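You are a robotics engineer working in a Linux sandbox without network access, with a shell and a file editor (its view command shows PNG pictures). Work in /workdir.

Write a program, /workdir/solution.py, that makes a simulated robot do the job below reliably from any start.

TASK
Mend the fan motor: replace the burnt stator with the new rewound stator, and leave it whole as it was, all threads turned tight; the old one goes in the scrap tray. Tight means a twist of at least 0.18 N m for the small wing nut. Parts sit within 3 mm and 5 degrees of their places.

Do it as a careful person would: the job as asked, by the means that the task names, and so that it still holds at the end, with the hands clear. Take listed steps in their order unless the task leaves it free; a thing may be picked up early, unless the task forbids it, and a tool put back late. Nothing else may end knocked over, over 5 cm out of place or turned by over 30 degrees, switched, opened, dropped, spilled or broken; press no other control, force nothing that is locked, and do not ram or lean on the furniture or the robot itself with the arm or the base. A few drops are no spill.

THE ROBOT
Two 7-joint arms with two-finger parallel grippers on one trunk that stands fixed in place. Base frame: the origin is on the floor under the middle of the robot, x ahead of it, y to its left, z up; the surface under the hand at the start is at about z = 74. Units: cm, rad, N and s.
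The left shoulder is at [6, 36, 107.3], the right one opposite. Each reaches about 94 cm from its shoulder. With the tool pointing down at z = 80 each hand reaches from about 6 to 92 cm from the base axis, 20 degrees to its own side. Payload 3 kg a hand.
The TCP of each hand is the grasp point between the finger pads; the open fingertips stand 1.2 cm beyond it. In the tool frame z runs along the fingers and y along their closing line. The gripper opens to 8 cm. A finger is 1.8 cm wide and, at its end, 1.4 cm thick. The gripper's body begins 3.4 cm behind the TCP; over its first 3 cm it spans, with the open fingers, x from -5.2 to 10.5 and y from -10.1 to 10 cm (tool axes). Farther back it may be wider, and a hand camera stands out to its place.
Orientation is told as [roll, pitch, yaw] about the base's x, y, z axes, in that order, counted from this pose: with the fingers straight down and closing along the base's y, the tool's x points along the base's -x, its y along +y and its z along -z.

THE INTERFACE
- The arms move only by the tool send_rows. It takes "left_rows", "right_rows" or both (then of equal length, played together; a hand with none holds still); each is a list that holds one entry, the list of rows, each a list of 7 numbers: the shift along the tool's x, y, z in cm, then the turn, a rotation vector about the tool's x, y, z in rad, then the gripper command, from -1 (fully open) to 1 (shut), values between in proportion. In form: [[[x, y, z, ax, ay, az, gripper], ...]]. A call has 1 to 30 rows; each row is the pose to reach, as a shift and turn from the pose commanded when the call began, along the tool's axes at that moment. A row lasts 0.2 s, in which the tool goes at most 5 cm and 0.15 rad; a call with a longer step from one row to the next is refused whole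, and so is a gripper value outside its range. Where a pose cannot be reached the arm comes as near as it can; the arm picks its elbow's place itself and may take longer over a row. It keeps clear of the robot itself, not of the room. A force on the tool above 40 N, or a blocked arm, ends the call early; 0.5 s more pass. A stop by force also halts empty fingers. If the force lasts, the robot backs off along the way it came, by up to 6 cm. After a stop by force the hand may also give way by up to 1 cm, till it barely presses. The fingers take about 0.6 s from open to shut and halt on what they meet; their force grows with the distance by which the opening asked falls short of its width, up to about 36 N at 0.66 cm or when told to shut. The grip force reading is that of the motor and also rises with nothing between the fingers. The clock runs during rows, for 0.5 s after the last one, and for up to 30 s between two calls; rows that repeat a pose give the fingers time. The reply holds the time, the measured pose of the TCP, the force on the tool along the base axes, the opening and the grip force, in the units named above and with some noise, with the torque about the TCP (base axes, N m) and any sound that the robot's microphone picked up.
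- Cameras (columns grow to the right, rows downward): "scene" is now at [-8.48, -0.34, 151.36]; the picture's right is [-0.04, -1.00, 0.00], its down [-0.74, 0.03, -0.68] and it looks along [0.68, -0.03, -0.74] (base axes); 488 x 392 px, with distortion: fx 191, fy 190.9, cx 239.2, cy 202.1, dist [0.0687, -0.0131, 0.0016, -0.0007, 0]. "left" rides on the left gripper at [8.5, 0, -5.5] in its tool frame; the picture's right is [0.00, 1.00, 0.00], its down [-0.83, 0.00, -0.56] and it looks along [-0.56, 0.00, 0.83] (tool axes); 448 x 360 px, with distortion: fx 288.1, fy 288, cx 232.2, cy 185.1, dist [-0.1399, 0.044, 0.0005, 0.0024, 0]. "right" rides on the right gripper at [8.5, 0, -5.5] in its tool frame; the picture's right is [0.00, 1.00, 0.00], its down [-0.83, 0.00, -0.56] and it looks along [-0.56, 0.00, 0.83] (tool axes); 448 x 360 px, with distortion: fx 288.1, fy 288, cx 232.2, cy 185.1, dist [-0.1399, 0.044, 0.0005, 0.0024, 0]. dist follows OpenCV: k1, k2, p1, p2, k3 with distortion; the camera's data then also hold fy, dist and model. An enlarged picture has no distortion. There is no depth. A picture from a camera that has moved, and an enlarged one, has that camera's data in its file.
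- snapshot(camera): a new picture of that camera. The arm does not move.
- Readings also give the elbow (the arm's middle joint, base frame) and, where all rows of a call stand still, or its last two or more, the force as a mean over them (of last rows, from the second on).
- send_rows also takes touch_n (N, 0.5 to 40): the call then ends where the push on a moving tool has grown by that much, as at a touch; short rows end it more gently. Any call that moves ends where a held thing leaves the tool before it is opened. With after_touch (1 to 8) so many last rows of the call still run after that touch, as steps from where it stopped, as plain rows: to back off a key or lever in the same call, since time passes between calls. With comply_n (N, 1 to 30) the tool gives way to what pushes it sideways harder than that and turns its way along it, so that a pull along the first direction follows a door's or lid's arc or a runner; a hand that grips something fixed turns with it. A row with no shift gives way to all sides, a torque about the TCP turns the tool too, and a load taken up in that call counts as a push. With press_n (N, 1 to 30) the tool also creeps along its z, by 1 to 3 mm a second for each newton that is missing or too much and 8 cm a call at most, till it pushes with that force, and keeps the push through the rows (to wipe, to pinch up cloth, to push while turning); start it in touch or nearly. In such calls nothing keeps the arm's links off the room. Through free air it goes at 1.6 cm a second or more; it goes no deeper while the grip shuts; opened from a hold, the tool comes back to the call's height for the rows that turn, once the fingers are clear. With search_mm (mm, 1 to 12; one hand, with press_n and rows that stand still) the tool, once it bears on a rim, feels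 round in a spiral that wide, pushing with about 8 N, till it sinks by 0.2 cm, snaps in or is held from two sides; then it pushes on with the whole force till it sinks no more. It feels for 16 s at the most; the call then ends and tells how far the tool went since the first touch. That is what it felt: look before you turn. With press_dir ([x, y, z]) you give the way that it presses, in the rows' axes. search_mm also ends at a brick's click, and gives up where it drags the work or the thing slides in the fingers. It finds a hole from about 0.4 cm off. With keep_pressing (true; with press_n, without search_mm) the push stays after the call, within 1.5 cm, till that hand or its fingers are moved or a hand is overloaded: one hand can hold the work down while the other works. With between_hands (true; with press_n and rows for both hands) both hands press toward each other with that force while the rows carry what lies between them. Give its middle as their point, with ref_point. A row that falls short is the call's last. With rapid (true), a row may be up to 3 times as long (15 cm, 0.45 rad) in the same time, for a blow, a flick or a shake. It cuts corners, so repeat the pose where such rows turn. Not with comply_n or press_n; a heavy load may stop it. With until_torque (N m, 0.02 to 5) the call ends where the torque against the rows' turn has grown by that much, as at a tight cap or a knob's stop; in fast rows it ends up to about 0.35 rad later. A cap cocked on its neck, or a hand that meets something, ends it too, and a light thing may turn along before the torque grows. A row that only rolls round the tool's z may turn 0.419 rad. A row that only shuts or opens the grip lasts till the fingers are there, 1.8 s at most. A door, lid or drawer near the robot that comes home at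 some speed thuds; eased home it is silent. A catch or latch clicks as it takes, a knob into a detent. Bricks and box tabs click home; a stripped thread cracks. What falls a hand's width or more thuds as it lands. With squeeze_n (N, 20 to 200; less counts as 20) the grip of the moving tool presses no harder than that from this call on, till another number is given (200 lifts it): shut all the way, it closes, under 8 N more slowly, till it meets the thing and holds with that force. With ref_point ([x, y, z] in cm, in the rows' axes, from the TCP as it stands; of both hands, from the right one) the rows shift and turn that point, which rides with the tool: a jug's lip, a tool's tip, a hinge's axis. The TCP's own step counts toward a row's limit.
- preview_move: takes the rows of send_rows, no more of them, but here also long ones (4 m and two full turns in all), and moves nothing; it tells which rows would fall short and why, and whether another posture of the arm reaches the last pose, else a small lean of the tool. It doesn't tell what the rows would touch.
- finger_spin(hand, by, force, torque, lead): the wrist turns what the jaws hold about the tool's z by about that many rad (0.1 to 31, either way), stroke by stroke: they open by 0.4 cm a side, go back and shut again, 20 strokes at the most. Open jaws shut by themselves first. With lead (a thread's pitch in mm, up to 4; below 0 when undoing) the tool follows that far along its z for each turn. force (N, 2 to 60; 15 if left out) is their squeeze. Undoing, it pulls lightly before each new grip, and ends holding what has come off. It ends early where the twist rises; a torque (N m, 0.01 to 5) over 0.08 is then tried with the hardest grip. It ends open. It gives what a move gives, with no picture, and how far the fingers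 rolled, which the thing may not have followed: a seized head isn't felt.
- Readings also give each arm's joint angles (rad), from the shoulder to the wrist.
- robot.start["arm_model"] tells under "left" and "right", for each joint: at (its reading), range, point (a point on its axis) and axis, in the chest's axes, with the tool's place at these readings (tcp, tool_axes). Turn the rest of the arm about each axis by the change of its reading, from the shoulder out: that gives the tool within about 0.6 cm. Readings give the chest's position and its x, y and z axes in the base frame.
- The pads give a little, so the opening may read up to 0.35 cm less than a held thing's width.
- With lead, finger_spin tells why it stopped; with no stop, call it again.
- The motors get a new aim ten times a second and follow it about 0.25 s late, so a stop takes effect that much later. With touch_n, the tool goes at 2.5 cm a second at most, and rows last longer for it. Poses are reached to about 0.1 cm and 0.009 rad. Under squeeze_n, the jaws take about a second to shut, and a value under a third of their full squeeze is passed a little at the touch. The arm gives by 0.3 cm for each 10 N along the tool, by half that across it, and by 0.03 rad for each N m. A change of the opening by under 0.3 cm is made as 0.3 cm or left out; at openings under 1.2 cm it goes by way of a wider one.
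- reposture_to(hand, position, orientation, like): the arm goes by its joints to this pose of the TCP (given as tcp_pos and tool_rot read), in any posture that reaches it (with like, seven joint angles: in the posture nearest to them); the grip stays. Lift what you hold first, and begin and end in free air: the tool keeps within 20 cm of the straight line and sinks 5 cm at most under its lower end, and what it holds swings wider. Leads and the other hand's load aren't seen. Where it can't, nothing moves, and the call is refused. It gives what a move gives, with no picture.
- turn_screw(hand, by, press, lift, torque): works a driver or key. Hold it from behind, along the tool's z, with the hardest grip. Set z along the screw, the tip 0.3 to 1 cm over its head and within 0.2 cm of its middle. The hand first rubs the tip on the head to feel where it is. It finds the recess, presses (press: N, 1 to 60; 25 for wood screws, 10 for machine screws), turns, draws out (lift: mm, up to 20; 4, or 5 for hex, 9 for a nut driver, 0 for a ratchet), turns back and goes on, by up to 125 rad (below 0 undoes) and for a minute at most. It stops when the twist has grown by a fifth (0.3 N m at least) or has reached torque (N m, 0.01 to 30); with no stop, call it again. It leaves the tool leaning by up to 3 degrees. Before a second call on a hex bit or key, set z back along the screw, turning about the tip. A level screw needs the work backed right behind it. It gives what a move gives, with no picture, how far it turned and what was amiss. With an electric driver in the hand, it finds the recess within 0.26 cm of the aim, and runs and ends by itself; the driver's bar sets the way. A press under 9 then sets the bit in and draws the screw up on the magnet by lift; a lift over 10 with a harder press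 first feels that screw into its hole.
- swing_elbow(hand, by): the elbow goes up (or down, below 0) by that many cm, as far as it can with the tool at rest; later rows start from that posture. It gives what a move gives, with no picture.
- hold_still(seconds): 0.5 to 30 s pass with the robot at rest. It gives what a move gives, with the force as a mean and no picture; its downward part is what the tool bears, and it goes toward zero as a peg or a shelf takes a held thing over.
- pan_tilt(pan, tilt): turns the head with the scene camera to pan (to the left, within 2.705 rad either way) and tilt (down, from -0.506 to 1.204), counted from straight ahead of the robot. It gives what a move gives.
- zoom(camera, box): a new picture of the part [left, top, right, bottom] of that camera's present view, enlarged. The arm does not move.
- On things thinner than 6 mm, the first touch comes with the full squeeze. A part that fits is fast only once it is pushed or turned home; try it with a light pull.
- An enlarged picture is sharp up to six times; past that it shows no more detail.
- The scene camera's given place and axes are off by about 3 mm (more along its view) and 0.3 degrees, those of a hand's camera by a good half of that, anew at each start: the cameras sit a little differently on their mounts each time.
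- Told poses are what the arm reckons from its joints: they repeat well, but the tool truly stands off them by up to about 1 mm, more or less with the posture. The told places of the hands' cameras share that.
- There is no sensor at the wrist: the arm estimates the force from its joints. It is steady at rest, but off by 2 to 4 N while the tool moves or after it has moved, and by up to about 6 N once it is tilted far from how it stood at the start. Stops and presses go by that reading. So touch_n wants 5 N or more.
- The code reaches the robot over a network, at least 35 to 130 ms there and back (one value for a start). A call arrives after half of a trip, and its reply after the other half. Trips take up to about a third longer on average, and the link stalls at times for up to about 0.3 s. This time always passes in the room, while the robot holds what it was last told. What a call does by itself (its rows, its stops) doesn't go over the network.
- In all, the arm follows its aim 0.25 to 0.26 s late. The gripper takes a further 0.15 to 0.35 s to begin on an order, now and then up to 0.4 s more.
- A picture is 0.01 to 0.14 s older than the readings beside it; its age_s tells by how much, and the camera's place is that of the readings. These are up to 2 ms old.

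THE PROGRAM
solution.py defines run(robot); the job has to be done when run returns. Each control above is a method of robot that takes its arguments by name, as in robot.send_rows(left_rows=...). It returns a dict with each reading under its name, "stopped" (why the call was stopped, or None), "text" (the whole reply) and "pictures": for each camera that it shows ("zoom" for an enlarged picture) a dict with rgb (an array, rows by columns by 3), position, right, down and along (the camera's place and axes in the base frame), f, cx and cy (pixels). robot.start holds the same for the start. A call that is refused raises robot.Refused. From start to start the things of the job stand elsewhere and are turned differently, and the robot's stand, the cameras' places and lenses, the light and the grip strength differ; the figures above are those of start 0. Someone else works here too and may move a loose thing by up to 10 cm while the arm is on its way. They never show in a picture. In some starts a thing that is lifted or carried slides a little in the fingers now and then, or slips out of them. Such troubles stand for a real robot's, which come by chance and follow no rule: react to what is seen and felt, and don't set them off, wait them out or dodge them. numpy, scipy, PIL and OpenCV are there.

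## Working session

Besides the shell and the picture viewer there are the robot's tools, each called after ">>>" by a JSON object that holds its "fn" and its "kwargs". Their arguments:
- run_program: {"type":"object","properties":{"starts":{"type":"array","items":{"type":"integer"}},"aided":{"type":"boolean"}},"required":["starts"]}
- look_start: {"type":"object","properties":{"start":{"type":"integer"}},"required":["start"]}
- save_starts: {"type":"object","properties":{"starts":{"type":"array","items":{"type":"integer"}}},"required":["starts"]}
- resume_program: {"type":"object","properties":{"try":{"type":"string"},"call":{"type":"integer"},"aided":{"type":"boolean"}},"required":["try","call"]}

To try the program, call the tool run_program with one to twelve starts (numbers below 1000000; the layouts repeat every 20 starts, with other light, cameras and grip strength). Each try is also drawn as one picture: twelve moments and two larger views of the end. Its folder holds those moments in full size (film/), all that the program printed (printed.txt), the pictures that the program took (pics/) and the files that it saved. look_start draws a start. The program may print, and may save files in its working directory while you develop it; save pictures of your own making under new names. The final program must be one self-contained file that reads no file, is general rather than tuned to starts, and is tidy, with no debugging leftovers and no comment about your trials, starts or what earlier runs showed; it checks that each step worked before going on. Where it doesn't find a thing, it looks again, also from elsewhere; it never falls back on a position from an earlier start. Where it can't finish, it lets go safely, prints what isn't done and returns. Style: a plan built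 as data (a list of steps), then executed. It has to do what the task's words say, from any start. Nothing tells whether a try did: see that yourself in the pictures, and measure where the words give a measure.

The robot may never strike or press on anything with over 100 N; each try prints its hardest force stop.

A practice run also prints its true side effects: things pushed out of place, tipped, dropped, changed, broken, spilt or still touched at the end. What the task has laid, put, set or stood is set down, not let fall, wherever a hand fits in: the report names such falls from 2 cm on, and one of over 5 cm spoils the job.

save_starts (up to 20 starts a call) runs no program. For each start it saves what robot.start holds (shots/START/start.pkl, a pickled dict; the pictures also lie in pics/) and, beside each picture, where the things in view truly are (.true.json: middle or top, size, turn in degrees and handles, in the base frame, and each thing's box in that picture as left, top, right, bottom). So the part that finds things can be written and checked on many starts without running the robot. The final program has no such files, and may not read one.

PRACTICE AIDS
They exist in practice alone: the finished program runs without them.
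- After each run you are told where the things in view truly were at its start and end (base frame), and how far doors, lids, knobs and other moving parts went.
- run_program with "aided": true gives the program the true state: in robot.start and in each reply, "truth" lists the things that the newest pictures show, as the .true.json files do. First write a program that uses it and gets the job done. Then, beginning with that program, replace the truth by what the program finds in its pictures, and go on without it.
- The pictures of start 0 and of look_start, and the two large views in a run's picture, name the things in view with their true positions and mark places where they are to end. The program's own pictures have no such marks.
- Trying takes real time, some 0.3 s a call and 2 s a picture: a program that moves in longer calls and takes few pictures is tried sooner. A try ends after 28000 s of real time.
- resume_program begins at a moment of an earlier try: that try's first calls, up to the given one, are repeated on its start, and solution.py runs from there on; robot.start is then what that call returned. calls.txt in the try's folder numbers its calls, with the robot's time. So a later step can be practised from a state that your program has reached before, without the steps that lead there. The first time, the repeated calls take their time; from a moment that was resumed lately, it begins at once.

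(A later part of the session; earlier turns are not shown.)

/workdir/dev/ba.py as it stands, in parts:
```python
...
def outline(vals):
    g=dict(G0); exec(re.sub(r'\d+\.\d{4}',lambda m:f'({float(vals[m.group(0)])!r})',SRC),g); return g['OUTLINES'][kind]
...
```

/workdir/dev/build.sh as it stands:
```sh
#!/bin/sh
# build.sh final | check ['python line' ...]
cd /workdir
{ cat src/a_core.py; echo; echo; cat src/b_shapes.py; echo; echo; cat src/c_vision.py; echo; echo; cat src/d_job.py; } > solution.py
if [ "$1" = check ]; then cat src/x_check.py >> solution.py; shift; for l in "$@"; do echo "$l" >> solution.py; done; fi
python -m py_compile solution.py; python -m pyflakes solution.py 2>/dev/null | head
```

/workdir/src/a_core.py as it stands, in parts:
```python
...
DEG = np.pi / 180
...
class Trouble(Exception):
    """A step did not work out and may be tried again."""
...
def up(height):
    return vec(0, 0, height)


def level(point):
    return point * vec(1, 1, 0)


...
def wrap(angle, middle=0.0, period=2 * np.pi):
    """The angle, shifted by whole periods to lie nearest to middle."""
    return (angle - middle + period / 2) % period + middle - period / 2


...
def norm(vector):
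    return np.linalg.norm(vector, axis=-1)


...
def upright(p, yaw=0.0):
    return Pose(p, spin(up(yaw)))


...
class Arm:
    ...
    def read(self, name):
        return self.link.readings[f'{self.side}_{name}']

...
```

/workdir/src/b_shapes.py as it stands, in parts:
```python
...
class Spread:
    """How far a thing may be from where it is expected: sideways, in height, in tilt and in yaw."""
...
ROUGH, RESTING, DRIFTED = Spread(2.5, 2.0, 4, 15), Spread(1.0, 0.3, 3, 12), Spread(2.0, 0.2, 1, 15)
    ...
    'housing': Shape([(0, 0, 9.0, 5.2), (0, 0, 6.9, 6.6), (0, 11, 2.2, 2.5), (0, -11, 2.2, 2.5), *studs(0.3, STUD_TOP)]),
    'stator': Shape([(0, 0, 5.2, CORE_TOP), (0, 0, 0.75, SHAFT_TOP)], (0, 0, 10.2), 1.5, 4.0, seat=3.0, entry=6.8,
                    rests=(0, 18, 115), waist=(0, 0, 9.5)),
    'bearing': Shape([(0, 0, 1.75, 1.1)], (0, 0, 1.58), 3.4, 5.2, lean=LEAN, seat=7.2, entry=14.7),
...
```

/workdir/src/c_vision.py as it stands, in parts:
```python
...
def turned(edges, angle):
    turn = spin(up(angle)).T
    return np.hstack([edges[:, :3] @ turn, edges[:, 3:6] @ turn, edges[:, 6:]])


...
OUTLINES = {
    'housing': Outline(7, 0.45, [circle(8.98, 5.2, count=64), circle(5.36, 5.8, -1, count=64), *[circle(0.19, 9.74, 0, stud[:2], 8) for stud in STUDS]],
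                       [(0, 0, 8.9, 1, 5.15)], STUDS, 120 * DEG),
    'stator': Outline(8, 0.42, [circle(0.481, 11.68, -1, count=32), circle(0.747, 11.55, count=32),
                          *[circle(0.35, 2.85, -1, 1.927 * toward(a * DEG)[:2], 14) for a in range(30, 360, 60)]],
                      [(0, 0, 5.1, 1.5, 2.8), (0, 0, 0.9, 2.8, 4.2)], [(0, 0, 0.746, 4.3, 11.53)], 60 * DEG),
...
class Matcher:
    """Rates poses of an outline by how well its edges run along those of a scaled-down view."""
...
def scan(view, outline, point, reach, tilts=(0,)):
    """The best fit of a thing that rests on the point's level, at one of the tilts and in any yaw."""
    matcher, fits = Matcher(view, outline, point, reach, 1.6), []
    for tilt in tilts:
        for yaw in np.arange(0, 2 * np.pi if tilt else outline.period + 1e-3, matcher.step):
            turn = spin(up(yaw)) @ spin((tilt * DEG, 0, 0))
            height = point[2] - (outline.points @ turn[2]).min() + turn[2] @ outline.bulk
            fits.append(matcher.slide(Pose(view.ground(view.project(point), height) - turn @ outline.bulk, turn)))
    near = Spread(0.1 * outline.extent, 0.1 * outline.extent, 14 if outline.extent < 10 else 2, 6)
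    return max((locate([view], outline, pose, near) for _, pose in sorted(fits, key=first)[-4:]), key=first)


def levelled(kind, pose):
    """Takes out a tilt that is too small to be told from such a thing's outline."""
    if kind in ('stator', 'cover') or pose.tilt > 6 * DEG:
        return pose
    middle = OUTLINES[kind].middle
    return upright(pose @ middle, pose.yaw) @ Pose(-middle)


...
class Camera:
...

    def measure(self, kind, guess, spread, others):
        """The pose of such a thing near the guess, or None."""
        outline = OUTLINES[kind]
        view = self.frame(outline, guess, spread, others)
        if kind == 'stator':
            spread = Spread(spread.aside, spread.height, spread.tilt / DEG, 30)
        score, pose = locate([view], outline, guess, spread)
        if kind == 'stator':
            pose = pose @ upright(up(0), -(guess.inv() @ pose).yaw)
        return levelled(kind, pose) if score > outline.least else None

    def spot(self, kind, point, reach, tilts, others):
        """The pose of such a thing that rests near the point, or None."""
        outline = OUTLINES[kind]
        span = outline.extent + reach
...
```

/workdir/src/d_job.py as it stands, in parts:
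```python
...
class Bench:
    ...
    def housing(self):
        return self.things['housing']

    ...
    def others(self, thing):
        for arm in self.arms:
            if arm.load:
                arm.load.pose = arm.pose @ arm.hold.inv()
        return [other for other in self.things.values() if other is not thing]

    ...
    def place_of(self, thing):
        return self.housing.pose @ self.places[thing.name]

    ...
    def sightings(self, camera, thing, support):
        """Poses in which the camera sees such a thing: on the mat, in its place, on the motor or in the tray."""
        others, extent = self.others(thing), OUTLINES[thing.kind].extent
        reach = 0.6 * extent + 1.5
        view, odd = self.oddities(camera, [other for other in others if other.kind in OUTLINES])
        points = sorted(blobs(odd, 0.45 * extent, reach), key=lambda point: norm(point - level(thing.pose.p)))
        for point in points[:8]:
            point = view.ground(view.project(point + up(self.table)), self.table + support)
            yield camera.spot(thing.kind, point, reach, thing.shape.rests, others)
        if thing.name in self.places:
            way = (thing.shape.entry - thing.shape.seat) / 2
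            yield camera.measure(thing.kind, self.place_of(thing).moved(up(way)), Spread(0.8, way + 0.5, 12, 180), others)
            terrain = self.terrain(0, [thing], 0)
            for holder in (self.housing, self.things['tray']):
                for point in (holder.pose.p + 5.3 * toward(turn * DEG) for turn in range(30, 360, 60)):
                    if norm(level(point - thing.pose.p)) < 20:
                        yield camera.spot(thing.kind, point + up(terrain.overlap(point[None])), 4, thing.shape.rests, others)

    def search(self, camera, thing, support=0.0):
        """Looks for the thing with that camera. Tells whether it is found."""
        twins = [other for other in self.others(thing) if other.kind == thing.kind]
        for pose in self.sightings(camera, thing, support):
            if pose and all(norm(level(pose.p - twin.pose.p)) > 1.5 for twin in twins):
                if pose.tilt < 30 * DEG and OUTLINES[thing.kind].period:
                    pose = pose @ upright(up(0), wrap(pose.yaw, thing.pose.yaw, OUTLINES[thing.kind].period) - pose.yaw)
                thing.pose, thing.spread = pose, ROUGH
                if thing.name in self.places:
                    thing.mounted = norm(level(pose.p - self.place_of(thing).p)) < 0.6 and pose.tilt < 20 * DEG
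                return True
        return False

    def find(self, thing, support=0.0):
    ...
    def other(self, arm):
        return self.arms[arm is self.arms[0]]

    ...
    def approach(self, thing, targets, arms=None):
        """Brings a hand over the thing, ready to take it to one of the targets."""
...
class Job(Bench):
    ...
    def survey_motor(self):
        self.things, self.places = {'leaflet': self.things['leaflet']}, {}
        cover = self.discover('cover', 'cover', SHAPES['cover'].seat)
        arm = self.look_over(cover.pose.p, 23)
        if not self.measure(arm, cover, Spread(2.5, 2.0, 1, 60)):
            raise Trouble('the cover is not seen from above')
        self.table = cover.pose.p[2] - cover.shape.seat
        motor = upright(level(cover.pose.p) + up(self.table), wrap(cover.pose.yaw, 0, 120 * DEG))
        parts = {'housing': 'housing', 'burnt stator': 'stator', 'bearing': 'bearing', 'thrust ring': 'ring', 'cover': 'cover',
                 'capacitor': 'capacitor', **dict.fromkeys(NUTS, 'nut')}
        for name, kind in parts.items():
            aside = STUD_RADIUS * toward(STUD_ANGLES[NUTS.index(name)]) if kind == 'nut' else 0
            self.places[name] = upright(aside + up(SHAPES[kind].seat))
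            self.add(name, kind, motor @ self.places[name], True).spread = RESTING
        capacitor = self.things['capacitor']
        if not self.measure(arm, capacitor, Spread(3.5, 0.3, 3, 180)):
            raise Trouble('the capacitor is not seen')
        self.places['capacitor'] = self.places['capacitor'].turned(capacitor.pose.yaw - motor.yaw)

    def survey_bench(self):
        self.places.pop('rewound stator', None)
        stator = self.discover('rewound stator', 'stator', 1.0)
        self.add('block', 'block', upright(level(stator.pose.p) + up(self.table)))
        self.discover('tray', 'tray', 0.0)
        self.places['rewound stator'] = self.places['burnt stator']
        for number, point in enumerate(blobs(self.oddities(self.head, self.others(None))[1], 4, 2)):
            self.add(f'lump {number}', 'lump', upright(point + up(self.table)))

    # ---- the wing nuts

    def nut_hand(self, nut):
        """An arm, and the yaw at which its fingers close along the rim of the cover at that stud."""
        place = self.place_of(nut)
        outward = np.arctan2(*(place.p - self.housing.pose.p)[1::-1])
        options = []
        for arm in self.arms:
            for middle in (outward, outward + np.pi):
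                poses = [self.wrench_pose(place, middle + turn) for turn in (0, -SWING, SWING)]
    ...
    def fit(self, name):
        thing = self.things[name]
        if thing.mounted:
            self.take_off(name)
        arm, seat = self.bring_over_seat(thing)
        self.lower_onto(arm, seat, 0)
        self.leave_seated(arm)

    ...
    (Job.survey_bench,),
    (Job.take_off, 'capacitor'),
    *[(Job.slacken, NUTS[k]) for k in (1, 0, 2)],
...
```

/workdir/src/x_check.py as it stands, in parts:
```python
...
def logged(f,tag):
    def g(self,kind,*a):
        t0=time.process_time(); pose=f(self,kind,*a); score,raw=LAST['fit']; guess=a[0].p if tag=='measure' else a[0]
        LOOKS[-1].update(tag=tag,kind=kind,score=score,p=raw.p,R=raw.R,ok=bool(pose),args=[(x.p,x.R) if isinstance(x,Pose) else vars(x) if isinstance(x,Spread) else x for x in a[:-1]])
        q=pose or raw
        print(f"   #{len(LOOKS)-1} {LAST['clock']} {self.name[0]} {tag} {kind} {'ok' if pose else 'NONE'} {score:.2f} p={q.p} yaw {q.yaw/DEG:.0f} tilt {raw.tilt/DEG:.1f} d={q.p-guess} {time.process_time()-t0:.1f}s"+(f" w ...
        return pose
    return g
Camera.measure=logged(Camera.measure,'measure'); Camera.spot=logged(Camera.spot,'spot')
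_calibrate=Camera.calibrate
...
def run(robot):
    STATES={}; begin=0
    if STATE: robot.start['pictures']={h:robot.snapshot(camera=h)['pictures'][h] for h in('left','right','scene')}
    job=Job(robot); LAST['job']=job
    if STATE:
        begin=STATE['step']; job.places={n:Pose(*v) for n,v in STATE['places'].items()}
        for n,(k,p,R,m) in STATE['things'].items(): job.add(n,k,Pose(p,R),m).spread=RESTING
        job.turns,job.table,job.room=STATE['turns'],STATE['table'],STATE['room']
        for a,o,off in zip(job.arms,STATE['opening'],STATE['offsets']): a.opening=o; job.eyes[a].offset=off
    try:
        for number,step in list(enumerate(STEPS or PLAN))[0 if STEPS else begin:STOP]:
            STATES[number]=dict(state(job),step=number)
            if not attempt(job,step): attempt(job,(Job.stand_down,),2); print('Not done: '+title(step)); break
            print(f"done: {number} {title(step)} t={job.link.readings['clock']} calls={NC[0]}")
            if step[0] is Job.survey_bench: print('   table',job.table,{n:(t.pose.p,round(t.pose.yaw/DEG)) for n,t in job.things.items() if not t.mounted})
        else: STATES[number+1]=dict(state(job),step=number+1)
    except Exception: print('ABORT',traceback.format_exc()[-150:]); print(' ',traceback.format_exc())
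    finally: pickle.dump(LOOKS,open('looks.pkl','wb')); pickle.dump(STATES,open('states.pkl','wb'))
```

View /tmp/lk.png

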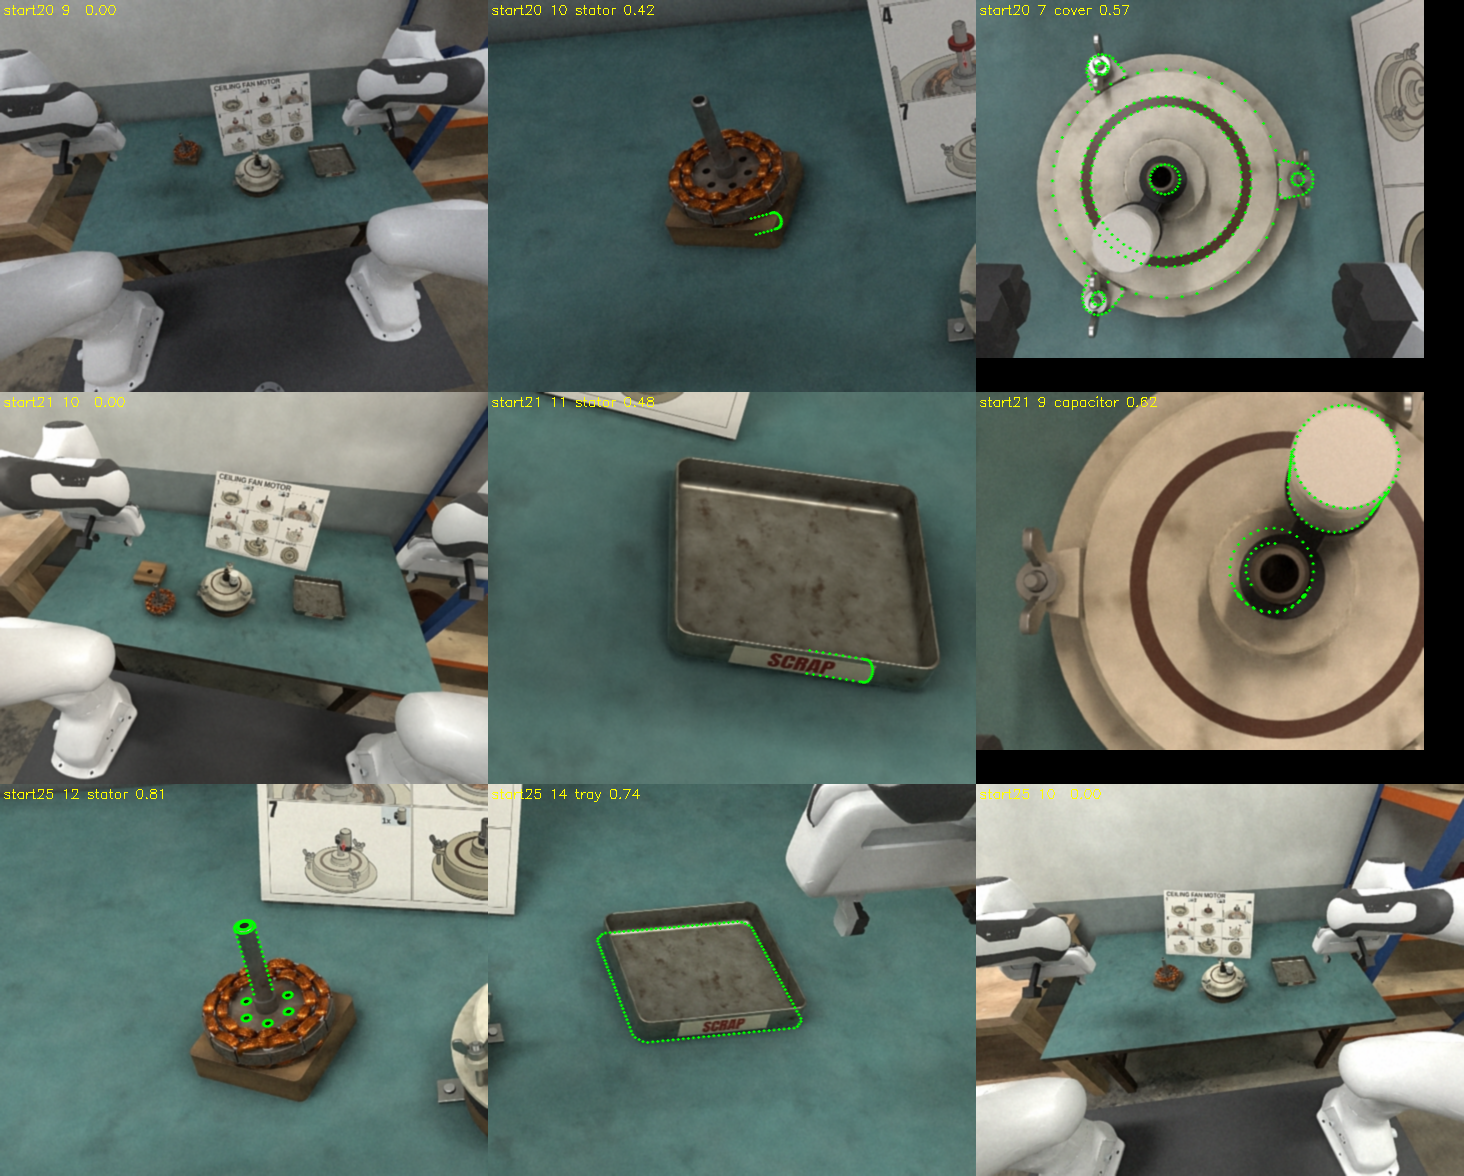

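```bash
cd /workdir && python - <<'EOF'
def sub(f,a,b):
    s=open(f).read(); assert s.count(a)==1,(f,a,s.count(a)); open(f,'w').write(s.replace(a,b))
V='src/c_vision.py'; J='src/d_job.py'; B='src/b_shapes.py'; X='src/x_check.py'
sub(V,'''    matcher, fits = Matcher(view, outline, point, reach, 1.6), []
    for tilt in tilts:
''','''    matcher, starts = Matcher(view, outline, point, reach, 1.6), []
    for tilt in tilts:
        fits = []
''')
sub(V,'''- turn @ outline.bulk, turn)))
''','''- turn @ outline.bulk, turn)))
        starts += sorted(fits, key=first)[-3:]
''')
sub(V,"for _, pose in sorted(fits, key=first)[-4:]), key=first)","for _, pose in starts), key=first)")
sub(V,'''    def measure(self, kind, guess, spread, others):
        """The pose of such a thing near the guess, or None."""
''','''    def fit(self, kind, guess, spread, others):
        """The score and the pose of such a thing near the guess."""
''')
sub(V,'''        return levelled(kind, pose) if score > outline.least else None

    def spot(self, kind, point, reach, tilts, others):
        """The pose of such a thing that rests near the point, or None."""
''','''        return score, levelled(kind, pose)

    def measure(self, kind, guess, spread, others):
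        """The pose of such a thing near the guess, or None."""
        score, pose = self.fit(kind, guess, spread, others)
        return pose if score > OUTLINES[kind].least else None

    def spot(self, kind, point, reach, tilts, others):
        """The score and the pose of such a thing that rests near the point."""
''')
sub(V,'''        return levelled(kind, pose) if score > outline.least else None''','''        return score, levelled(kind, pose)
''')
sub(B,'''seat=3.0, entry=6.8,
                    rests=(0, 18, 115), waist=(0, 0, 9.5)),''','''seat=3.0, entry=6.8, rests=(0, 18)),''')
sub(J,'"""Poses in which the camera sees','"""Scored poses in which the camera sees')
sub(J,"yield camera.measure(thing.kind, self.place_of","yield camera.fit(thing.kind, self.place_of")
sub(J,'''        twins = [other for other in self.others(thing) if other.kind == thing.kind]
        for pose in self.sightings(camera, thing, support):
            if pose and all(norm(level(pose.p - twin.pose.p)) > 1.5 for twin in twins):
                if pose.tilt < 30 * DEG and OUTLINES[thing.kind].period:
                    pose = pose @ upright(up(0), wrap(pose.yaw, thing.pose.yaw, OUTLINES[thing.kind].period) - pose.yaw)
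                thing.pose, thing.spread = pose, ROUGH
                if thing.name in self.places:
                    thing.mounted = norm(level(pose.p - self.place_of(thing).p)) < 0.6 and pose.tilt < 20 * DEG
                return True
        return False
''','''        outline, twins = OUTLINES[thing.kind], [other for other in self.others(thing) if other.kind == thing.kind]
        best, pose = outline.least, None
        for score, option in self.sightings(camera, thing, support):
            if score > best and all(norm(level(option.p - twin.pose.p)) > 1.5 for twin in twins):
                best, pose = score, option
            if best > outline.least + 0.2:
                break
        if not pose:
            return False
        if pose.tilt < 30 * DEG and outline.period:
            pose = pose @ upright(up(0), wrap(pose.yaw, thing.pose.yaw, outline.period) - pose.yaw)
        thing.pose, thing.spread = pose, ROUGH
        if thing.name in self.places:
            thing.mounted = norm(level(pose.p - self.place_of(thing).p)) < 0.6 and pose.tilt < 20 * DEG
        return True
''')
sub(J,'''        capacitor = self.things['capacitor']
        if not self.measure(arm, capacitor, Spread(3.5, 0.3, 3, 180)):
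            raise Trouble('the capacitor is not seen')
        self.places['capacitor'] = self.places['capacitor'].turned(capacitor.pose.yaw - motor.yaw)
''','''        if not self.measure(arm, self.things['capacitor'], Spread(3.5, 0.3, 3, 180)):
            raise Trouble('the capacitor is not seen')
''')
sub(J,'''    # ---- the wing nuts
''','''    def note_turn(self, name):
        """Notes from close by which way a part points, so as to put it back the same way."""
        thing = self.things[name]
        self.approach(thing, self.spots)
        self.places[name] = upright(self.places[name].p, thing.pose.yaw - self.housing.pose.yaw)

    # ---- the wing nuts
''')
sub(J,'''    (Job.take_off, 'capacitor'),''','''    (Job.note_turn, 'capacitor'),
    (Job.take_off, 'capacitor'),''')
sub(X,"pose=f(self,kind,*a); score,raw=LAST['fit'];","res=f(self,kind,*a); score,raw=LAST['fit']; pose=res[1] if score>OUTLINES[kind].least else None;")
sub(X,'''        return pose
    return g
Camera.measure=logged(Camera.measure,'measure')''','''        return res
    return g
Camera.fit=logged(Camera.fit,'measure')''')
sub(X,"(t.pose.p,round(t.pose.yaw/DEG))","(*np.round(t.pose.p[:2]).astype(int).tolist(),round(t.pose.yaw/DEG))")
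EOF
dev/build.sh check
```

```text
(no output)
```

>>> {"fn": "run_program", "kwargs": {"starts": [20,21,22,23,24,25], "aided": true}}

```text
start 20: the program ran to its end; ended at 201 s after 151 calls; force stops 0; side effects: none; picture: runs/030_start20/film.png
truly, at the start (base frame, cm): rewound stator middle [66.0, 24.3, 81.7], turned -101.0 degrees; top cover middle [49.4, -5.0, 81.7], turned -90.0 degrees; clip-on capacitor middle [47.6, -6.5, 86.8], turned -120.0 degrees; small wing nut middle [56.5, -5.0, 83.4], turned -90.0 degrees; small wing nut middle [44.5, 1.9, 83.4], turned -90.0 degrees; small wing nut middle [44.5, -11.9, 83.4], turned -90.0 degrees; burnt stator middle [48.5, -5.0, 82.8], turned -90.0 degrees; scrap top [53.5, -37.0, 74.4], turned -90.0 degrees; stator rest block middle [66.0, 24.3, 75.3], turned -101.0 degrees; motor housing middle [48.5, -5.0, 80.0], turned -90.0 degrees; motor leaflet middle [75.1, -11.4, 87.3], turned -85.0 degrees; scrap tray middle [53.5, -37.0, 75.5], turned -90.0 degrees
truly, at the end (base frame, cm): rewound stator middle [66.0, 24.3, 81.7], turned -101.0 degrees; top cover middle [49.4, -5.5, 82.2], turned -91.0 degrees; clip-on capacitor middle [36.3, 8.6, 76.6], turned -60.0 degrees; small wing nut middle [56.4, -5.4, 83.8], turned 23.0 degrees; small wing nut middle [44.4, -12.1, 84.9], turned 26.0 degrees; burnt stator middle [48.4, -5.3, 83.4], turned -91.0 degrees; scrap top [53.5, -37.0, 74.4], turned -90.0 degrees; scrap tray middle [53.5, -37.0, 75.5], turned -90.0 degrees; stator rest block middle [66.0, 24.3, 75.3], turned -101.0 degrees; motor housing middle [48.4, -5.7, 80.6], turned -91.0 degrees; white spirit bottle middle [65.0, 75.0, 100.1], turned -90.0 degrees
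slacken third nut: the third nut is not seen on its stud
unscrew third nut: the third nut slipped in the fingers
unscrew third nut: no hand has room to turn the third nut upright
unscrew third nut: no hand has room to turn the third nut upright
unscrew third nut: no hand has room to turn the third nut upright
unscrew third nut: no hand has room to turn the third nut upright
unscrew third nut: no hand has room to turn the third nut upright
unscrew third nut: no hand has room to turn the third nut upright
Not done: unscrew third nut

start 21: the program ran to its end; ended at 1144 s after 878 calls; force stops 1, the hardest at 40 N; side effects: none; picture: runs/030_start21/film.png
truly, at the start (base frame, cm): rewound stator middle [40.8, 31.5, 79.8], turned -179.0 degrees; top cover middle [49.4, 10.0, 81.7], turned -90.0 degrees; clip-on capacitor middle [47.6, 8.5, 86.8], turned -120.0 degrees; small wing nut middle [56.5, 10.0, 83.4], turned -90.0 degrees; small wing nut middle [44.5, 16.9, 83.4], turned -90.0 degrees; small wing nut middle [44.5, 3.1, 83.4], turned -90.0 degrees; burnt stator middle [48.5, 10.0, 82.8], turned -90.0 degrees; scrap top [53.5, -22.0, 74.4], turned -90.0 degrees; scrap tray middle [53.5, -22.0, 75.5], turned -90.0 degrees; motor leaflet middle [79.1, 0.7, 87.3], turned -99.0 degrees; stator rest block middle [53.5, 40.0, 75.3], turned -90.0 degrees; motor housing middle [48.5, 10.0, 80.0], turned -90.0 degrees
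truly, at the end (base frame, cm): rewound stator middle [48.3, 10.3, 82.8], turned 179.0 degrees; top cover middle [49.2, 10.4, 81.7], turned -91.0 degrees; clip-on capacitor middle [47.4, 8.8, 86.8], turned -121.0 degrees; small wing nut middle [56.3, 10.2, 83.4], turned -6.0 degrees; small wing nut middle [44.4, 17.3, 83.4], turned 117.0 degrees; small wing nut middle [44.2, 3.5, 83.4], turned 58.0 degrees; burnt stator middle [53.4, -22.0, 80.2], turned -78.0 degrees; scrap top [53.5, -22.0, 74.4], turned -90.0 degrees; stator rest block middle [53.5, 40.0, 75.3], turned -90.0 degrees; scrap tray middle [53.5, -22.0, 75.5], turned -90.0 degrees; motor housing middle [48.3, 10.3, 80.0], turned -91.0 degrees
scrap burnt stator: no hand has room to move the burnt stator

start 22: the program ran to its end; ended at 497 s after 347 calls; force stops 2, the hardest at 138 N; side effects: none; picture: runs/030_start22/film.png
truly, at the start (base frame, cm): rewound stator middle [46.8, 30.9, 81.7], turned -105.0 degrees; top cover middle [54.5, 5.0, 81.7], turned -90.0 degrees; clip-on capacitor middle [52.6, 3.5, 86.8], turned -120.0 degrees; small wing nut middle [61.5, 5.0, 83.4], turned -90.0 degrees; small wing nut middle [49.5, 11.9, 83.4], turned -90.0 degrees; burnt stator middle [53.5, 5.0, 82.8], turned -90.0 degrees; scrap top [58.5, -27.0, 74.4], turned -90.0 degrees; stator rest block middle [46.8, 30.9, 75.3], turned -105.0 degrees; scrap tray middle [58.5, -27.0, 75.5], turned -90.0 degrees; motor housing middle [53.5, 5.0, 80.0], turned -90.0 degrees; motor leaflet middle [82.8, 8.6, 87.3], turned -95.0 degrees
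truly, at the end (base frame, cm): rewound stator middle [46.6, 33.6, 82.4], turned -115.0 degrees; upper bearing middle [38.5, 44.9, 74.5], turned -73.0 degrees; thrust ring middle [36.5, 39.9, 74.3], turned -89.0 degrees; top cover middle [39.6, -17.5, 76.5], turned -89.0 degrees; clip-on capacitor middle [39.2, 16.1, 76.6], turned -60.0 degrees; small wing nut middle [36.4, 7.4, 74.9], turned 64.0 degrees; small wing nut middle [36.5, 22.5, 74.9], turned 178.0 degrees; burnt stator middle [53.5, 4.9, 82.8], turned -28.0 degrees; scrap top [58.5, -27.0, 74.4], turned -90.0 degrees; stator rest block middle [46.8, 30.9, 75.3], turned -105.0 degrees; scrap tray middle [58.5, -27.0, 75.5], turned -90.0 degrees
scrap burnt stator: no hand has room to move the burnt stator
scrap burnt stator: no hand has room to move the burnt stator
scrap burnt stator: no hand has room to move the burnt stator
scrap burnt stator: no hand has room to move the burnt stator
scrap burnt stator: no hand has room to move the burnt stator
scrap burnt stator: no hand has room to move the burnt stator
scrap burnt stator: no hand has room to move the burnt stator
Not done: scrap burnt stator

start 23: the program ran to its end; ended at 1269 s after 910 calls; force stops 0; side effects: none; picture: runs/030_start23/film.png
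truly, at the start (base frame, cm): rewound stator middle [61.0, 21.8, 81.7], turned -83.0 degrees; top cover middle [59.4, -5.0, 81.7], turned -90.0 degrees; clip-on capacitor middle [57.6, -6.5, 86.8], turned -120.0 degrees; small wing nut middle [66.5, -5.0, 83.4], turned -90.0 degrees; small wing nut middle [54.5, 1.9, 83.4], turned -90.0 degrees; small wing nut middle [54.5, -11.9, 83.4], turned -90.0 degrees; burnt stator middle [58.5, -5.0, 82.8], turned -90.0 degrees; scrap top [63.5, -37.0, 74.4], turned -90.0 degrees; stator rest block middle [61.0, 21.8, 75.3], turned -83.0 degrees; motor housing middle [58.5, -5.0, 80.0], turned -90.0 degrees; scrap tray middle [63.5, -37.0, 75.5], turned -90.0 degrees
truly, at the end (base frame, cm): rewound stator middle [58.3, -5.3, 82.8], turned -92.0 degrees; top cover middle [59.2, -5.3, 81.7], turned -92.0 degrees; clip-on capacitor middle [57.4, -6.8, 86.8], turned -121.0 degrees; small wing nut middle [66.3, -5.6, 83.4], turned -23.0 degrees; small wing nut middle [54.5, 1.7, 83.4], turned 127.0 degrees; small wing nut middle [54.0, -12.1, 83.4], turned 58.0 degrees; burnt stator middle [63.5, -37.1, 80.2], turned -94.0 degrees; scrap top [63.5, -37.0, 74.4], turned -90.0 degrees; scrap tray middle [63.5, -37.0, 75.5], turned -90.0 degrees; stator rest block middle [60.9, 21.8, 75.3], turned -83.0 degrees
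slacken third nut: the third nut is not seen on its stud
unscrew third nut: the third nut slipped in the fingers
unscrew third nut: the third nut slipped in the fingers
screw on first nut: the right arm fell short by 1.4 cm and 2 degrees

start 24: the program ran to its end; ended at 771 s after 550 calls; force stops 0; side effects: none; picture: runs/030_start24/film.png
truly, at the start (base frame, cm): rewound stator middle [78.7, 34.1, 81.7], turned -83.0 degrees; top cover middle [64.5, 5.0, 81.7], turned -90.0 degrees; clip-on capacitor middle [62.6, 3.5, 86.8], turned -120.0 degrees; small wing nut middle [71.5, 5.0, 83.4], turned -90.0 degrees; small wing nut middle [59.5, 11.9, 83.4], turned -90.0 degrees; small wing nut middle [59.5, -1.9, 83.4], turned -90.0 degrees; burnt stator middle [63.5, 5.0, 82.8], turned -90.0 degrees; scrap top [68.5, -27.0, 74.4], turned -90.0 degrees; scrap tray middle [68.5, -27.0, 75.5], turned -90.0 degrees; motor housing middle [63.5, 5.0, 80.0], turned -90.0 degrees; stator rest block middle [78.7, 34.1, 75.3], turned -83.0 degrees; motor leaflet middle [91.1, -4.5, 87.3], turned -89.0 degrees
truly, at the end (base frame, cm): rewound stator middle [63.4, 5.3, 82.8], turned -88.0 degrees; thrust ring middle [63.4, 5.4, 82.6], turned -86.0 degrees; top cover middle [64.4, 5.4, 81.7], turned -86.0 degrees; clip-on capacitor middle [51.3, 18.5, 76.6], turned -60.0 degrees; small wing nut middle [48.3, 7.7, 74.9], turned 66.0 degrees; small wing nut middle [58.9, 12.0, 83.4], turned 172.0 degrees; small wing nut middle [50.3, -4.8, 74.9], turned 121.0 degrees; burnt stator middle [68.6, -27.1, 80.2], turned -75.0 degrees; scrap top [68.5, -27.0, 74.4], turned -90.0 degrees; scrap tray middle [68.5, -27.0, 75.5], turned -90.0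 degrees
screw on second nut: the second nut is not seen on its stud
screw on second nut: no hand has room to turn the second nut upright
screw on second nut: no hand has room to turn the second nut upright
screw on second nut: no hand has room to turn the second nut upright
screw on second nut: no hand has room to turn the second nut upright
screw on second nut: no hand has room to turn the second nut upright
screw on second nut: no hand has room to turn the second nut upright
Not done: screw on second nut

start 25: the program ran to its end; ended at 1343 s after 1004 calls; force stops 1, the hardest at 55 N; side effects: none; picture: runs/030_start25/film.png
truly, at the start (base frame, cm): rewound stator middle [65.4, 18.7, 81.7], turned -115.0 degrees; top cover middle [59.4, -5.0, 81.7], turned -90.0 degrees; clip-on capacitor middle [57.6, -6.5, 86.8], turned -120.0 degrees; small wing nut middle [66.5, -5.0, 83.4], turned -90.0 degrees; small wing nut middle [54.5, 1.9, 83.4], turned -90.0 degrees; small wing nut middle [54.5, -11.9, 83.4], turned -90.0 degrees; burnt stator middle [58.5, -5.0, 82.8], turned -90.0 degrees; scrap top [63.5, -37.0, 74.4], turned -90.0 degrees; stator rest block middle [65.4, 18.7, 75.3], turned -115.0 degrees; scrap tray middle [63.5, -37.0, 75.5], turned -90.0 degrees; motor housing middle [58.5, -5.0, 80.0], turned -90.0 degrees; motor leaflet middle [89.0, -1.2, 87.3], turned -102.0 degrees
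truly, at the end (base frame, cm): rewound stator middle [58.5, -4.7, 82.8], turned -109.0 degrees; top cover middle [59.4, -4.8, 81.7], turned -95.0 degrees; clip-on capacitor middle [57.5, -6.2, 86.8], turned -124.0 degrees; small wing nut middle [66.4, -5.4, 83.4], turned -3.0 degrees; small wing nut middle [55.0, 2.5, 83.4], turned -67.0 degrees; small wing nut middle [53.9, -11.3, 83.4], turned 52.0 degrees; burnt stator middle [63.6, -37.1, 80.2], turned -37.0 degrees; scrap top [63.5, -37.0, 74.4], turned -90.0 degrees; scrap tray middle [63.5, -37.0, 75.5], turned -90.0 degrees; stator rest block middle [65.4, 18.7, 75.3], turned -115.0 degrees
survey motor: the capacitor is not seen
survey motor: the capacitor is not seen
slacken second nut: the second nut is not seen on its stud
unscrew second nut: the second nut slipped in the fingers
unscrew second nut: the left arm stopped: stopped in row 12 (left hand): the force on the tool passed its limit at 55 N (the readings are from
unscrew second nut: the second nut does not come up its stud
unscrew second nut: the second nut slipped in the fingers
screw on second nut: the left arm stopped: stopped in row 1 (left hand): the held thing left the tool; the commanded pose is now the measured o
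```

```bash
cd /workdir; cat > dev/lg.sh <<'EOF'
#!/bin/sh
# lg.sh run from-pattern lines [width]
grep -v PREVIEW /workdir/runs/$1/log.txt | sed -e 's/  */ /g' -e 's/\[ /[/g' -e 's/ \]/]/g' -e 's/stopped in row/row/' -e 's/ hand): the force on the tool/)/' -e 's/changed by as much.*/touch/' -e 's/passed its limit at \([0-9]* N\).*/LIMIT \1/' -e "s/\[('\([a-z_]*\)', \([0-9.]*\))\]/\1=\2/" -e 's/ measure / /' -e 's/ [0-9.]*s w=/ w=/' -e 's/truetilt/tt/' | awk -v p="$2" '$0~p{q=1} q' | head -$3 | cut -c1-${4:-170}
EOF
dev/lg.sh 030_start22 'done: 13' 60
```

```text
done: 13 take off thrust ring t=350.9 calls=258
 #66 356.3 l housing ok 0.79 p=[53.44 4.93 74.05] yaw 1 tilt 0.1 d=[-0.04 -0.05 -0.] w=7.98 ERR [-0.06 -0.07 0.05] yaw -0.0 tt 0
 #67 365.4 l bearing ok 0.87 p=[53.41 4.95 81.33] yaw 1 tilt 0.4 d=[-0.03 0.02 0.07] w=5.19 ERR [-0.09 -0.05 0.15] yaw 0.0 tt 0
 385.2 r touch_n=6 p=[53.57 0.67 82.03] yaw=91.1 F=[-2.6 0.8 3.2] w=0.0 row 6 (right) touch
 394.1 l [] p=[53.44 4.81 82.83] yaw=85.6 F=[0.3 -0.1 -2.7] w=3.42 row 17 (right) LIMIT 40 N
 #68 394.1 l bearing ok 0.76 p=[53.42 4.8 81.51] yaw 1 tilt 0.3 d=[-0.01 -0.04 -0.26] w=3.42 ERR [-0.08 -0. -0.04] yaw 0.0 tt 2
 #69 399.8 l bearing ok 0.71 p=[53.37 4.84 82.03] yaw 1 tilt 0.2 d=[0. -0.01 -0.42] w=3.33 ERR [-0.03 -0.06 0.08] yaw 0.0 tt 0
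 #70 410.3 l bearing ok 0.77 p=[53.38 4.91 82.67] yaw 1 tilt 0.4 d=[-0.02 0.14 -0.25] w=3.33 ERR [-0.02 0.01 -0.08] yaw 0.0 tt 1
 415.9 l [] p=[53.59 4.96 85.22] yaw=85.3 F=[1. -1.3 -1.2] w=3.33 row 24 (right) LIMIT 138 N
 #71 415.9 l bearing ok 0.72 p=[53.54 4.67 83.83] yaw 1 tilt 0.1 d=[-0.03 -0.4 -0.04] w=3.33 ERR [-0.06 -0.03 -0.02] yaw 0.0 tt 1
 #72 421.5 l bearing ok 0.72 p=[53.34 4.52 84.81] yaw 1 tilt 0.2 d=[0.01 -0.01 0.08] w=3.33 ERR [-0.06 0.02 0.06] yaw 0.0 tt 1
 #73 427.2 l bearing ok 0.81 p=[53.42 4.72 85.98] yaw 1 tilt 0.5 d=[-0.01 0. 0.] w=3.33 ERR [0.02 0.02 0.11] yaw 0.0 tt 1
 #74 432.6 l bearing ok 0.85 p=[53.41 4.62 87.25] yaw 1 tilt 0.5 d=[-0. -0.01 0.01] w=3.33 ERR [0.01 -0.08 0.1] yaw 0.0 tt 1
 #75 438.9 l bearing ok 0.85 p=[53.41 4.73 88.67] yaw 1 tilt 0.8 d=[0. 0. -0.03] w=3.33 ERR [-0.09 -0.07 0.05] yaw 0.0 tt 1
 #76 445.1 l bearing ok 0.84 p=[53.39 4.66 89.89] yaw 1 tilt 0.9 d=[0. -0. 0.] w=3.33 ERR [-0.01 -0.04 0.06] yaw 0.0 tt 1
 choose bearing left yaw 91 -> [-15. 40. 74.06] yaw 91 0.1s
 #77 458.0 l bearing ok 0.86 p=[38.37 44.89 75.51] yaw 1 tilt 3.5 d=[-0.02 0. -0.05] w=3.33 ERR [-0.03 -0.01 -0.04] yaw 0.0 tt 1
 460.8 l touch_n=6 p=[38.48 45.26 75.5] yaw=91.1 F=[2.1 -2.1 2.] w=3.33 row 7 (left) touch
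 #78 463.2 l bearing ok 0.89 p=[38.44 44.93 73.97] yaw 1 tilt 0.5 d=[-0.01 -0.03 -0.16] w=5.22 ERR [-0.06 0.03 -0.01] yaw 0.0 tt 0
done: 14 pull off bearing t=463.2 calls=310
 #79 472.5 r tray ok 0.74 p=[58.68 -27.57 72.59] yaw 89 tilt 4.5 d=[1.8 -0.47 -1.47] w=7.98 ERR [0.18 -0.57 -1.41] yaw 89.2 tt 0 BAD
scrap burnt stator: no hand has room to move the burnt stator
 #80 475.4 r tray ok 0.68 p=[58.41 -27.65 72.52] yaw 90 tilt 0.4 d=[-0.28 -0.08 -0.07] w=7.98 ERR [-0.09 -0.65 -1.48] yaw -89.9 tt 0 BAD
scrap burnt stator: no hand has room to move the burnt stator
 #81 478.4 r tray ok 0.76 p=[58.48 -27.31 72.37] yaw 91 tilt 1.7 d=[0.07 0.34 -0.15] w=7.98 ERR [-0.02 -0.31 -1.63] yaw -89.4 tt 0 BAD
scrap burnt stator: no hand has room to move the burnt stator
 #82 481.2 r tray ok 0.77 p=[58.55 -27.58 72.57] yaw 90 tilt 4.2 d=[0.07 -0.27 0.21] w=7.98 ERR [0.05 -0.58 -1.43] yaw -89.9 tt 0 BAD
scrap burnt stator: no hand has room to move the burnt stator
 #83 484.0 r tray ok 0.69 p=[58.45 -27.65 72.55] yaw 90 tilt 1.2 d=[-0.1 -0.07 -0.02] w=7.98 ERR [-0.05 -0.65 -1.45] yaw -90.0 tt 0 BAD
scrap burnt stator: no hand has room to move the burnt stator
 #84 486.8 r tray ok 0.73 p=[58.48 -27.62 72.53] yaw 90 tilt 1.3 d=[0.02 0.02 -0.02] w=7.98 ERR [-0.02 -0.62 -1.47] yaw -90.0 tt 0 BAD
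scrap burnt stator: no hand has room to move the burnt stator
 #85 489.7 r tray ok 0.76 p=[58.45 -27.42 72.6] yaw 90 tilt 6.3 d=[-0.02 0.21 0.07] w=7.98 ERR [-0.21 -0.39 -1.41] yaw 89.7 tt 0 BAD
scrap burnt stator: no hand has room to move the burnt stator
Not done: scrap burnt stator
```

```bash
cd /workdir && dev/lg.sh 030_start20 'done: 5' 60
```

```text
done: 5 take off capacitor t=56.1 calls=48
 #23 60.3 l cover ok 0.75 p=[48.48 -4.99 79.2] yaw -0 tilt 0.1 d=[0.04 -0.03 0.05] w=4.56 ERR [0.01 0. 0.] yaw -0.2 tt 0
 #24 60.3 l nut ok 0.54 p=[44.47 1.96 82.5] yaw -90 tilt 0.1 d=[-0.04 0. -0.26] w=4.56 ERR [-0.03 0.06 -0.] yaw 0.0 tt 0
 WRENCH second nut 0.33 -66:-0.04 -74:0.11 -82:0.10 -90:0.17 -30:0.08 30:0.08
done: 6 slacken second nut t=79.7 calls=67
 #25 89.5 r cover ok 0.81 p=[48.45 -5.06 79.19] yaw 0 tilt 0.1 d=[-0.03 -0.07 0.04] w=4.6 ERR [-0.01 -0.06 -0.01] yaw 0.3 tt 0
 #26 89.5 r nut ok 0.44 p=[56.41 -4.91 82.57] yaw -89 tilt 0.1 d=[-0.05 0.11 -0.18] w=4.6 ERR [-0.09 0.09 0.07] yaw 0.6 tt 0
 WRENCH first nut 0.33 -65:-0.09 -73:0.06 -81:0.12 -90:-0.09 -29:0.06 30:-0.10
done: 7 slacken first nut t=106.5 calls=83
 #27 110.5 r cover ok 0.71 p=[48.43 -4.95 79.18] yaw 5 tilt 0.1 d=[-0.02 0.12 0.02] w=4.64 ERR [-0.03 0.13 -0.02] yaw 4.8 tt 0
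 #28 110.5 r nut NONE 0.19 p=[45.21 -12.06 83.21] yaw 2 tilt 0.0 d=[0.17 0.12 0.45] w=4.64 ERR [0.71 -0.16 0.71] yaw -88.3 tt 0 BAD
 #30 114.8 r spot nut ok 0.47 p=[45.81 -31.2 74.64] yaw 34 tilt 89.3 d=[0.2 0.2 0.68] w=8.0 ERR [2.21 -19.28 -8.75] yaw -56.5 tt 0 BAD
 #31 114.8 r spot nut NONE 0.35 p=[66.77 -10.47 74.88] yaw 98 tilt 118.5 d=[1.17 1.33 0.93] w=8.0 ERR [9.48 -5.53 -8.95] yaw 73.7 tt 0 BAD
 #32 114.8 r spot nut NONE 0.38 p=[67.64 -4.9 75.7] yaw -167 tilt 172.9 d=[2.44 2.11 1.74] w=8.0 ERR [11.04 0.16 -8.59] yaw -10.8 tt 0 BAD
 #33 114.8 r spot nut NONE 0.34 p=[67.04 -13.41 74.87] yaw 113 tilt 118.6 d=[1.04 2.79 0.91] w=8.0 ERR [9.75 -8.49 -8.96] yaw 89.4 tt 0 BAD
 #34 114.8 r spot nut NONE 0.34 p=[65.19 -2.25 74.9] yaw 108 tilt 118.4 d=[0.4 1.15 0.94] w=8.0 ERR [7.91 2.67 -8.93] yaw 83.6 tt 0 BAD
 #35 114.8 r spot nut ok 0.60 p=[45.87 -32.88 75.63] yaw 90 tilt 173.0 d=[0.26 1.33 1.67] w=8.0 ERR [1.38 -21.08 -8.66] yaw 0.5 tt 0 BAD
 WRENCH third nut 0.0 
slacken third nut: the third nut is not seen on its stud
 #36 133.8 r cover ok 0.71 p=[48.42 -5.02 79.21] yaw 3 tilt 0.2 d=[-0.01 -0.08 0.05] w=4.6 ERR [-0.04 0.02 0.01] yaw 2.7 tt 0
 #37 133.8 r nut ok 0.49 p=[44.46 -11.99 82.52] yaw 90 tilt 0.1 d=[-0.28 0.14 -0.23] w=4.6 ERR [-0.04 -0.09 0.02] yaw 0.3 tt 0
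 WRENCH third nut 0.33 114:-0.05 106:-0.02 98:-0.02 90:0.03 125:-0.03 160:-0.04 31:-0.20
done: 8 slacken third nut t=162.9 calls=119
 choose third nut right yaw -60 -> [-13. -10. 73.96] yaw 0 0.1s
 #38 167.8 r nut ok 0.54 p=[44.47 -11.94 82.5] yaw 25 tilt 0.4 d=[0.01 0.05 -0.03] w=4.64 ERR [-0.03 -0.04 -0.] yaw 0.1 tt 0
 #39 169.6 r nut ok 0.49 p=[44.41 -11.9 82.56] yaw 25 tilt 0.6 d=[-0.06 0.04 0.06] w=4.64 ERR [-0.09 0. 0.06] yaw 0.2 tt 0
 178.1 r [] p=[44.46 -12. 88.05] yaw=-64.7 F=[0.8 -1.5 -0.1] w=0.0 row 3 (right hand): the held thing left the tool; the commanded pose is now the
unscrew third nut: the third nut slipped in the fingers
 #41 182.5 r spot nut ok 0.51 p=[44.13 -12.01 73.94] yaw 23 tilt 2.2 d=[-1.07 2.19 -0.01] w=8.0 ERR [-0.27 0.09 -10.08] yaw -2.8 tt 7 BAD
 #42 182.5 r spot nut ok 0.63 p=[43.8 -12.21 75.65] yaw -159 tilt 167.0 d=[1.4 0.79 1.69] w=8.0 ERR [-0.42 -0.01 -10.15] yaw -4.9 tt 7 BAD
unscrew third nut: no hand has room to turn the third nut upright
unscrew third nut: no hand has room to turn the third nut upright
unscrew third nut: no hand has room to turn the third nut upright
unscrew third nut: no hand has room to turn the third nut upright
unscrew third nut: no hand has room to turn the third nut upright
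unscrew third nut: no hand has room to turn the third nut upright
Not done: unscrew third nut
```

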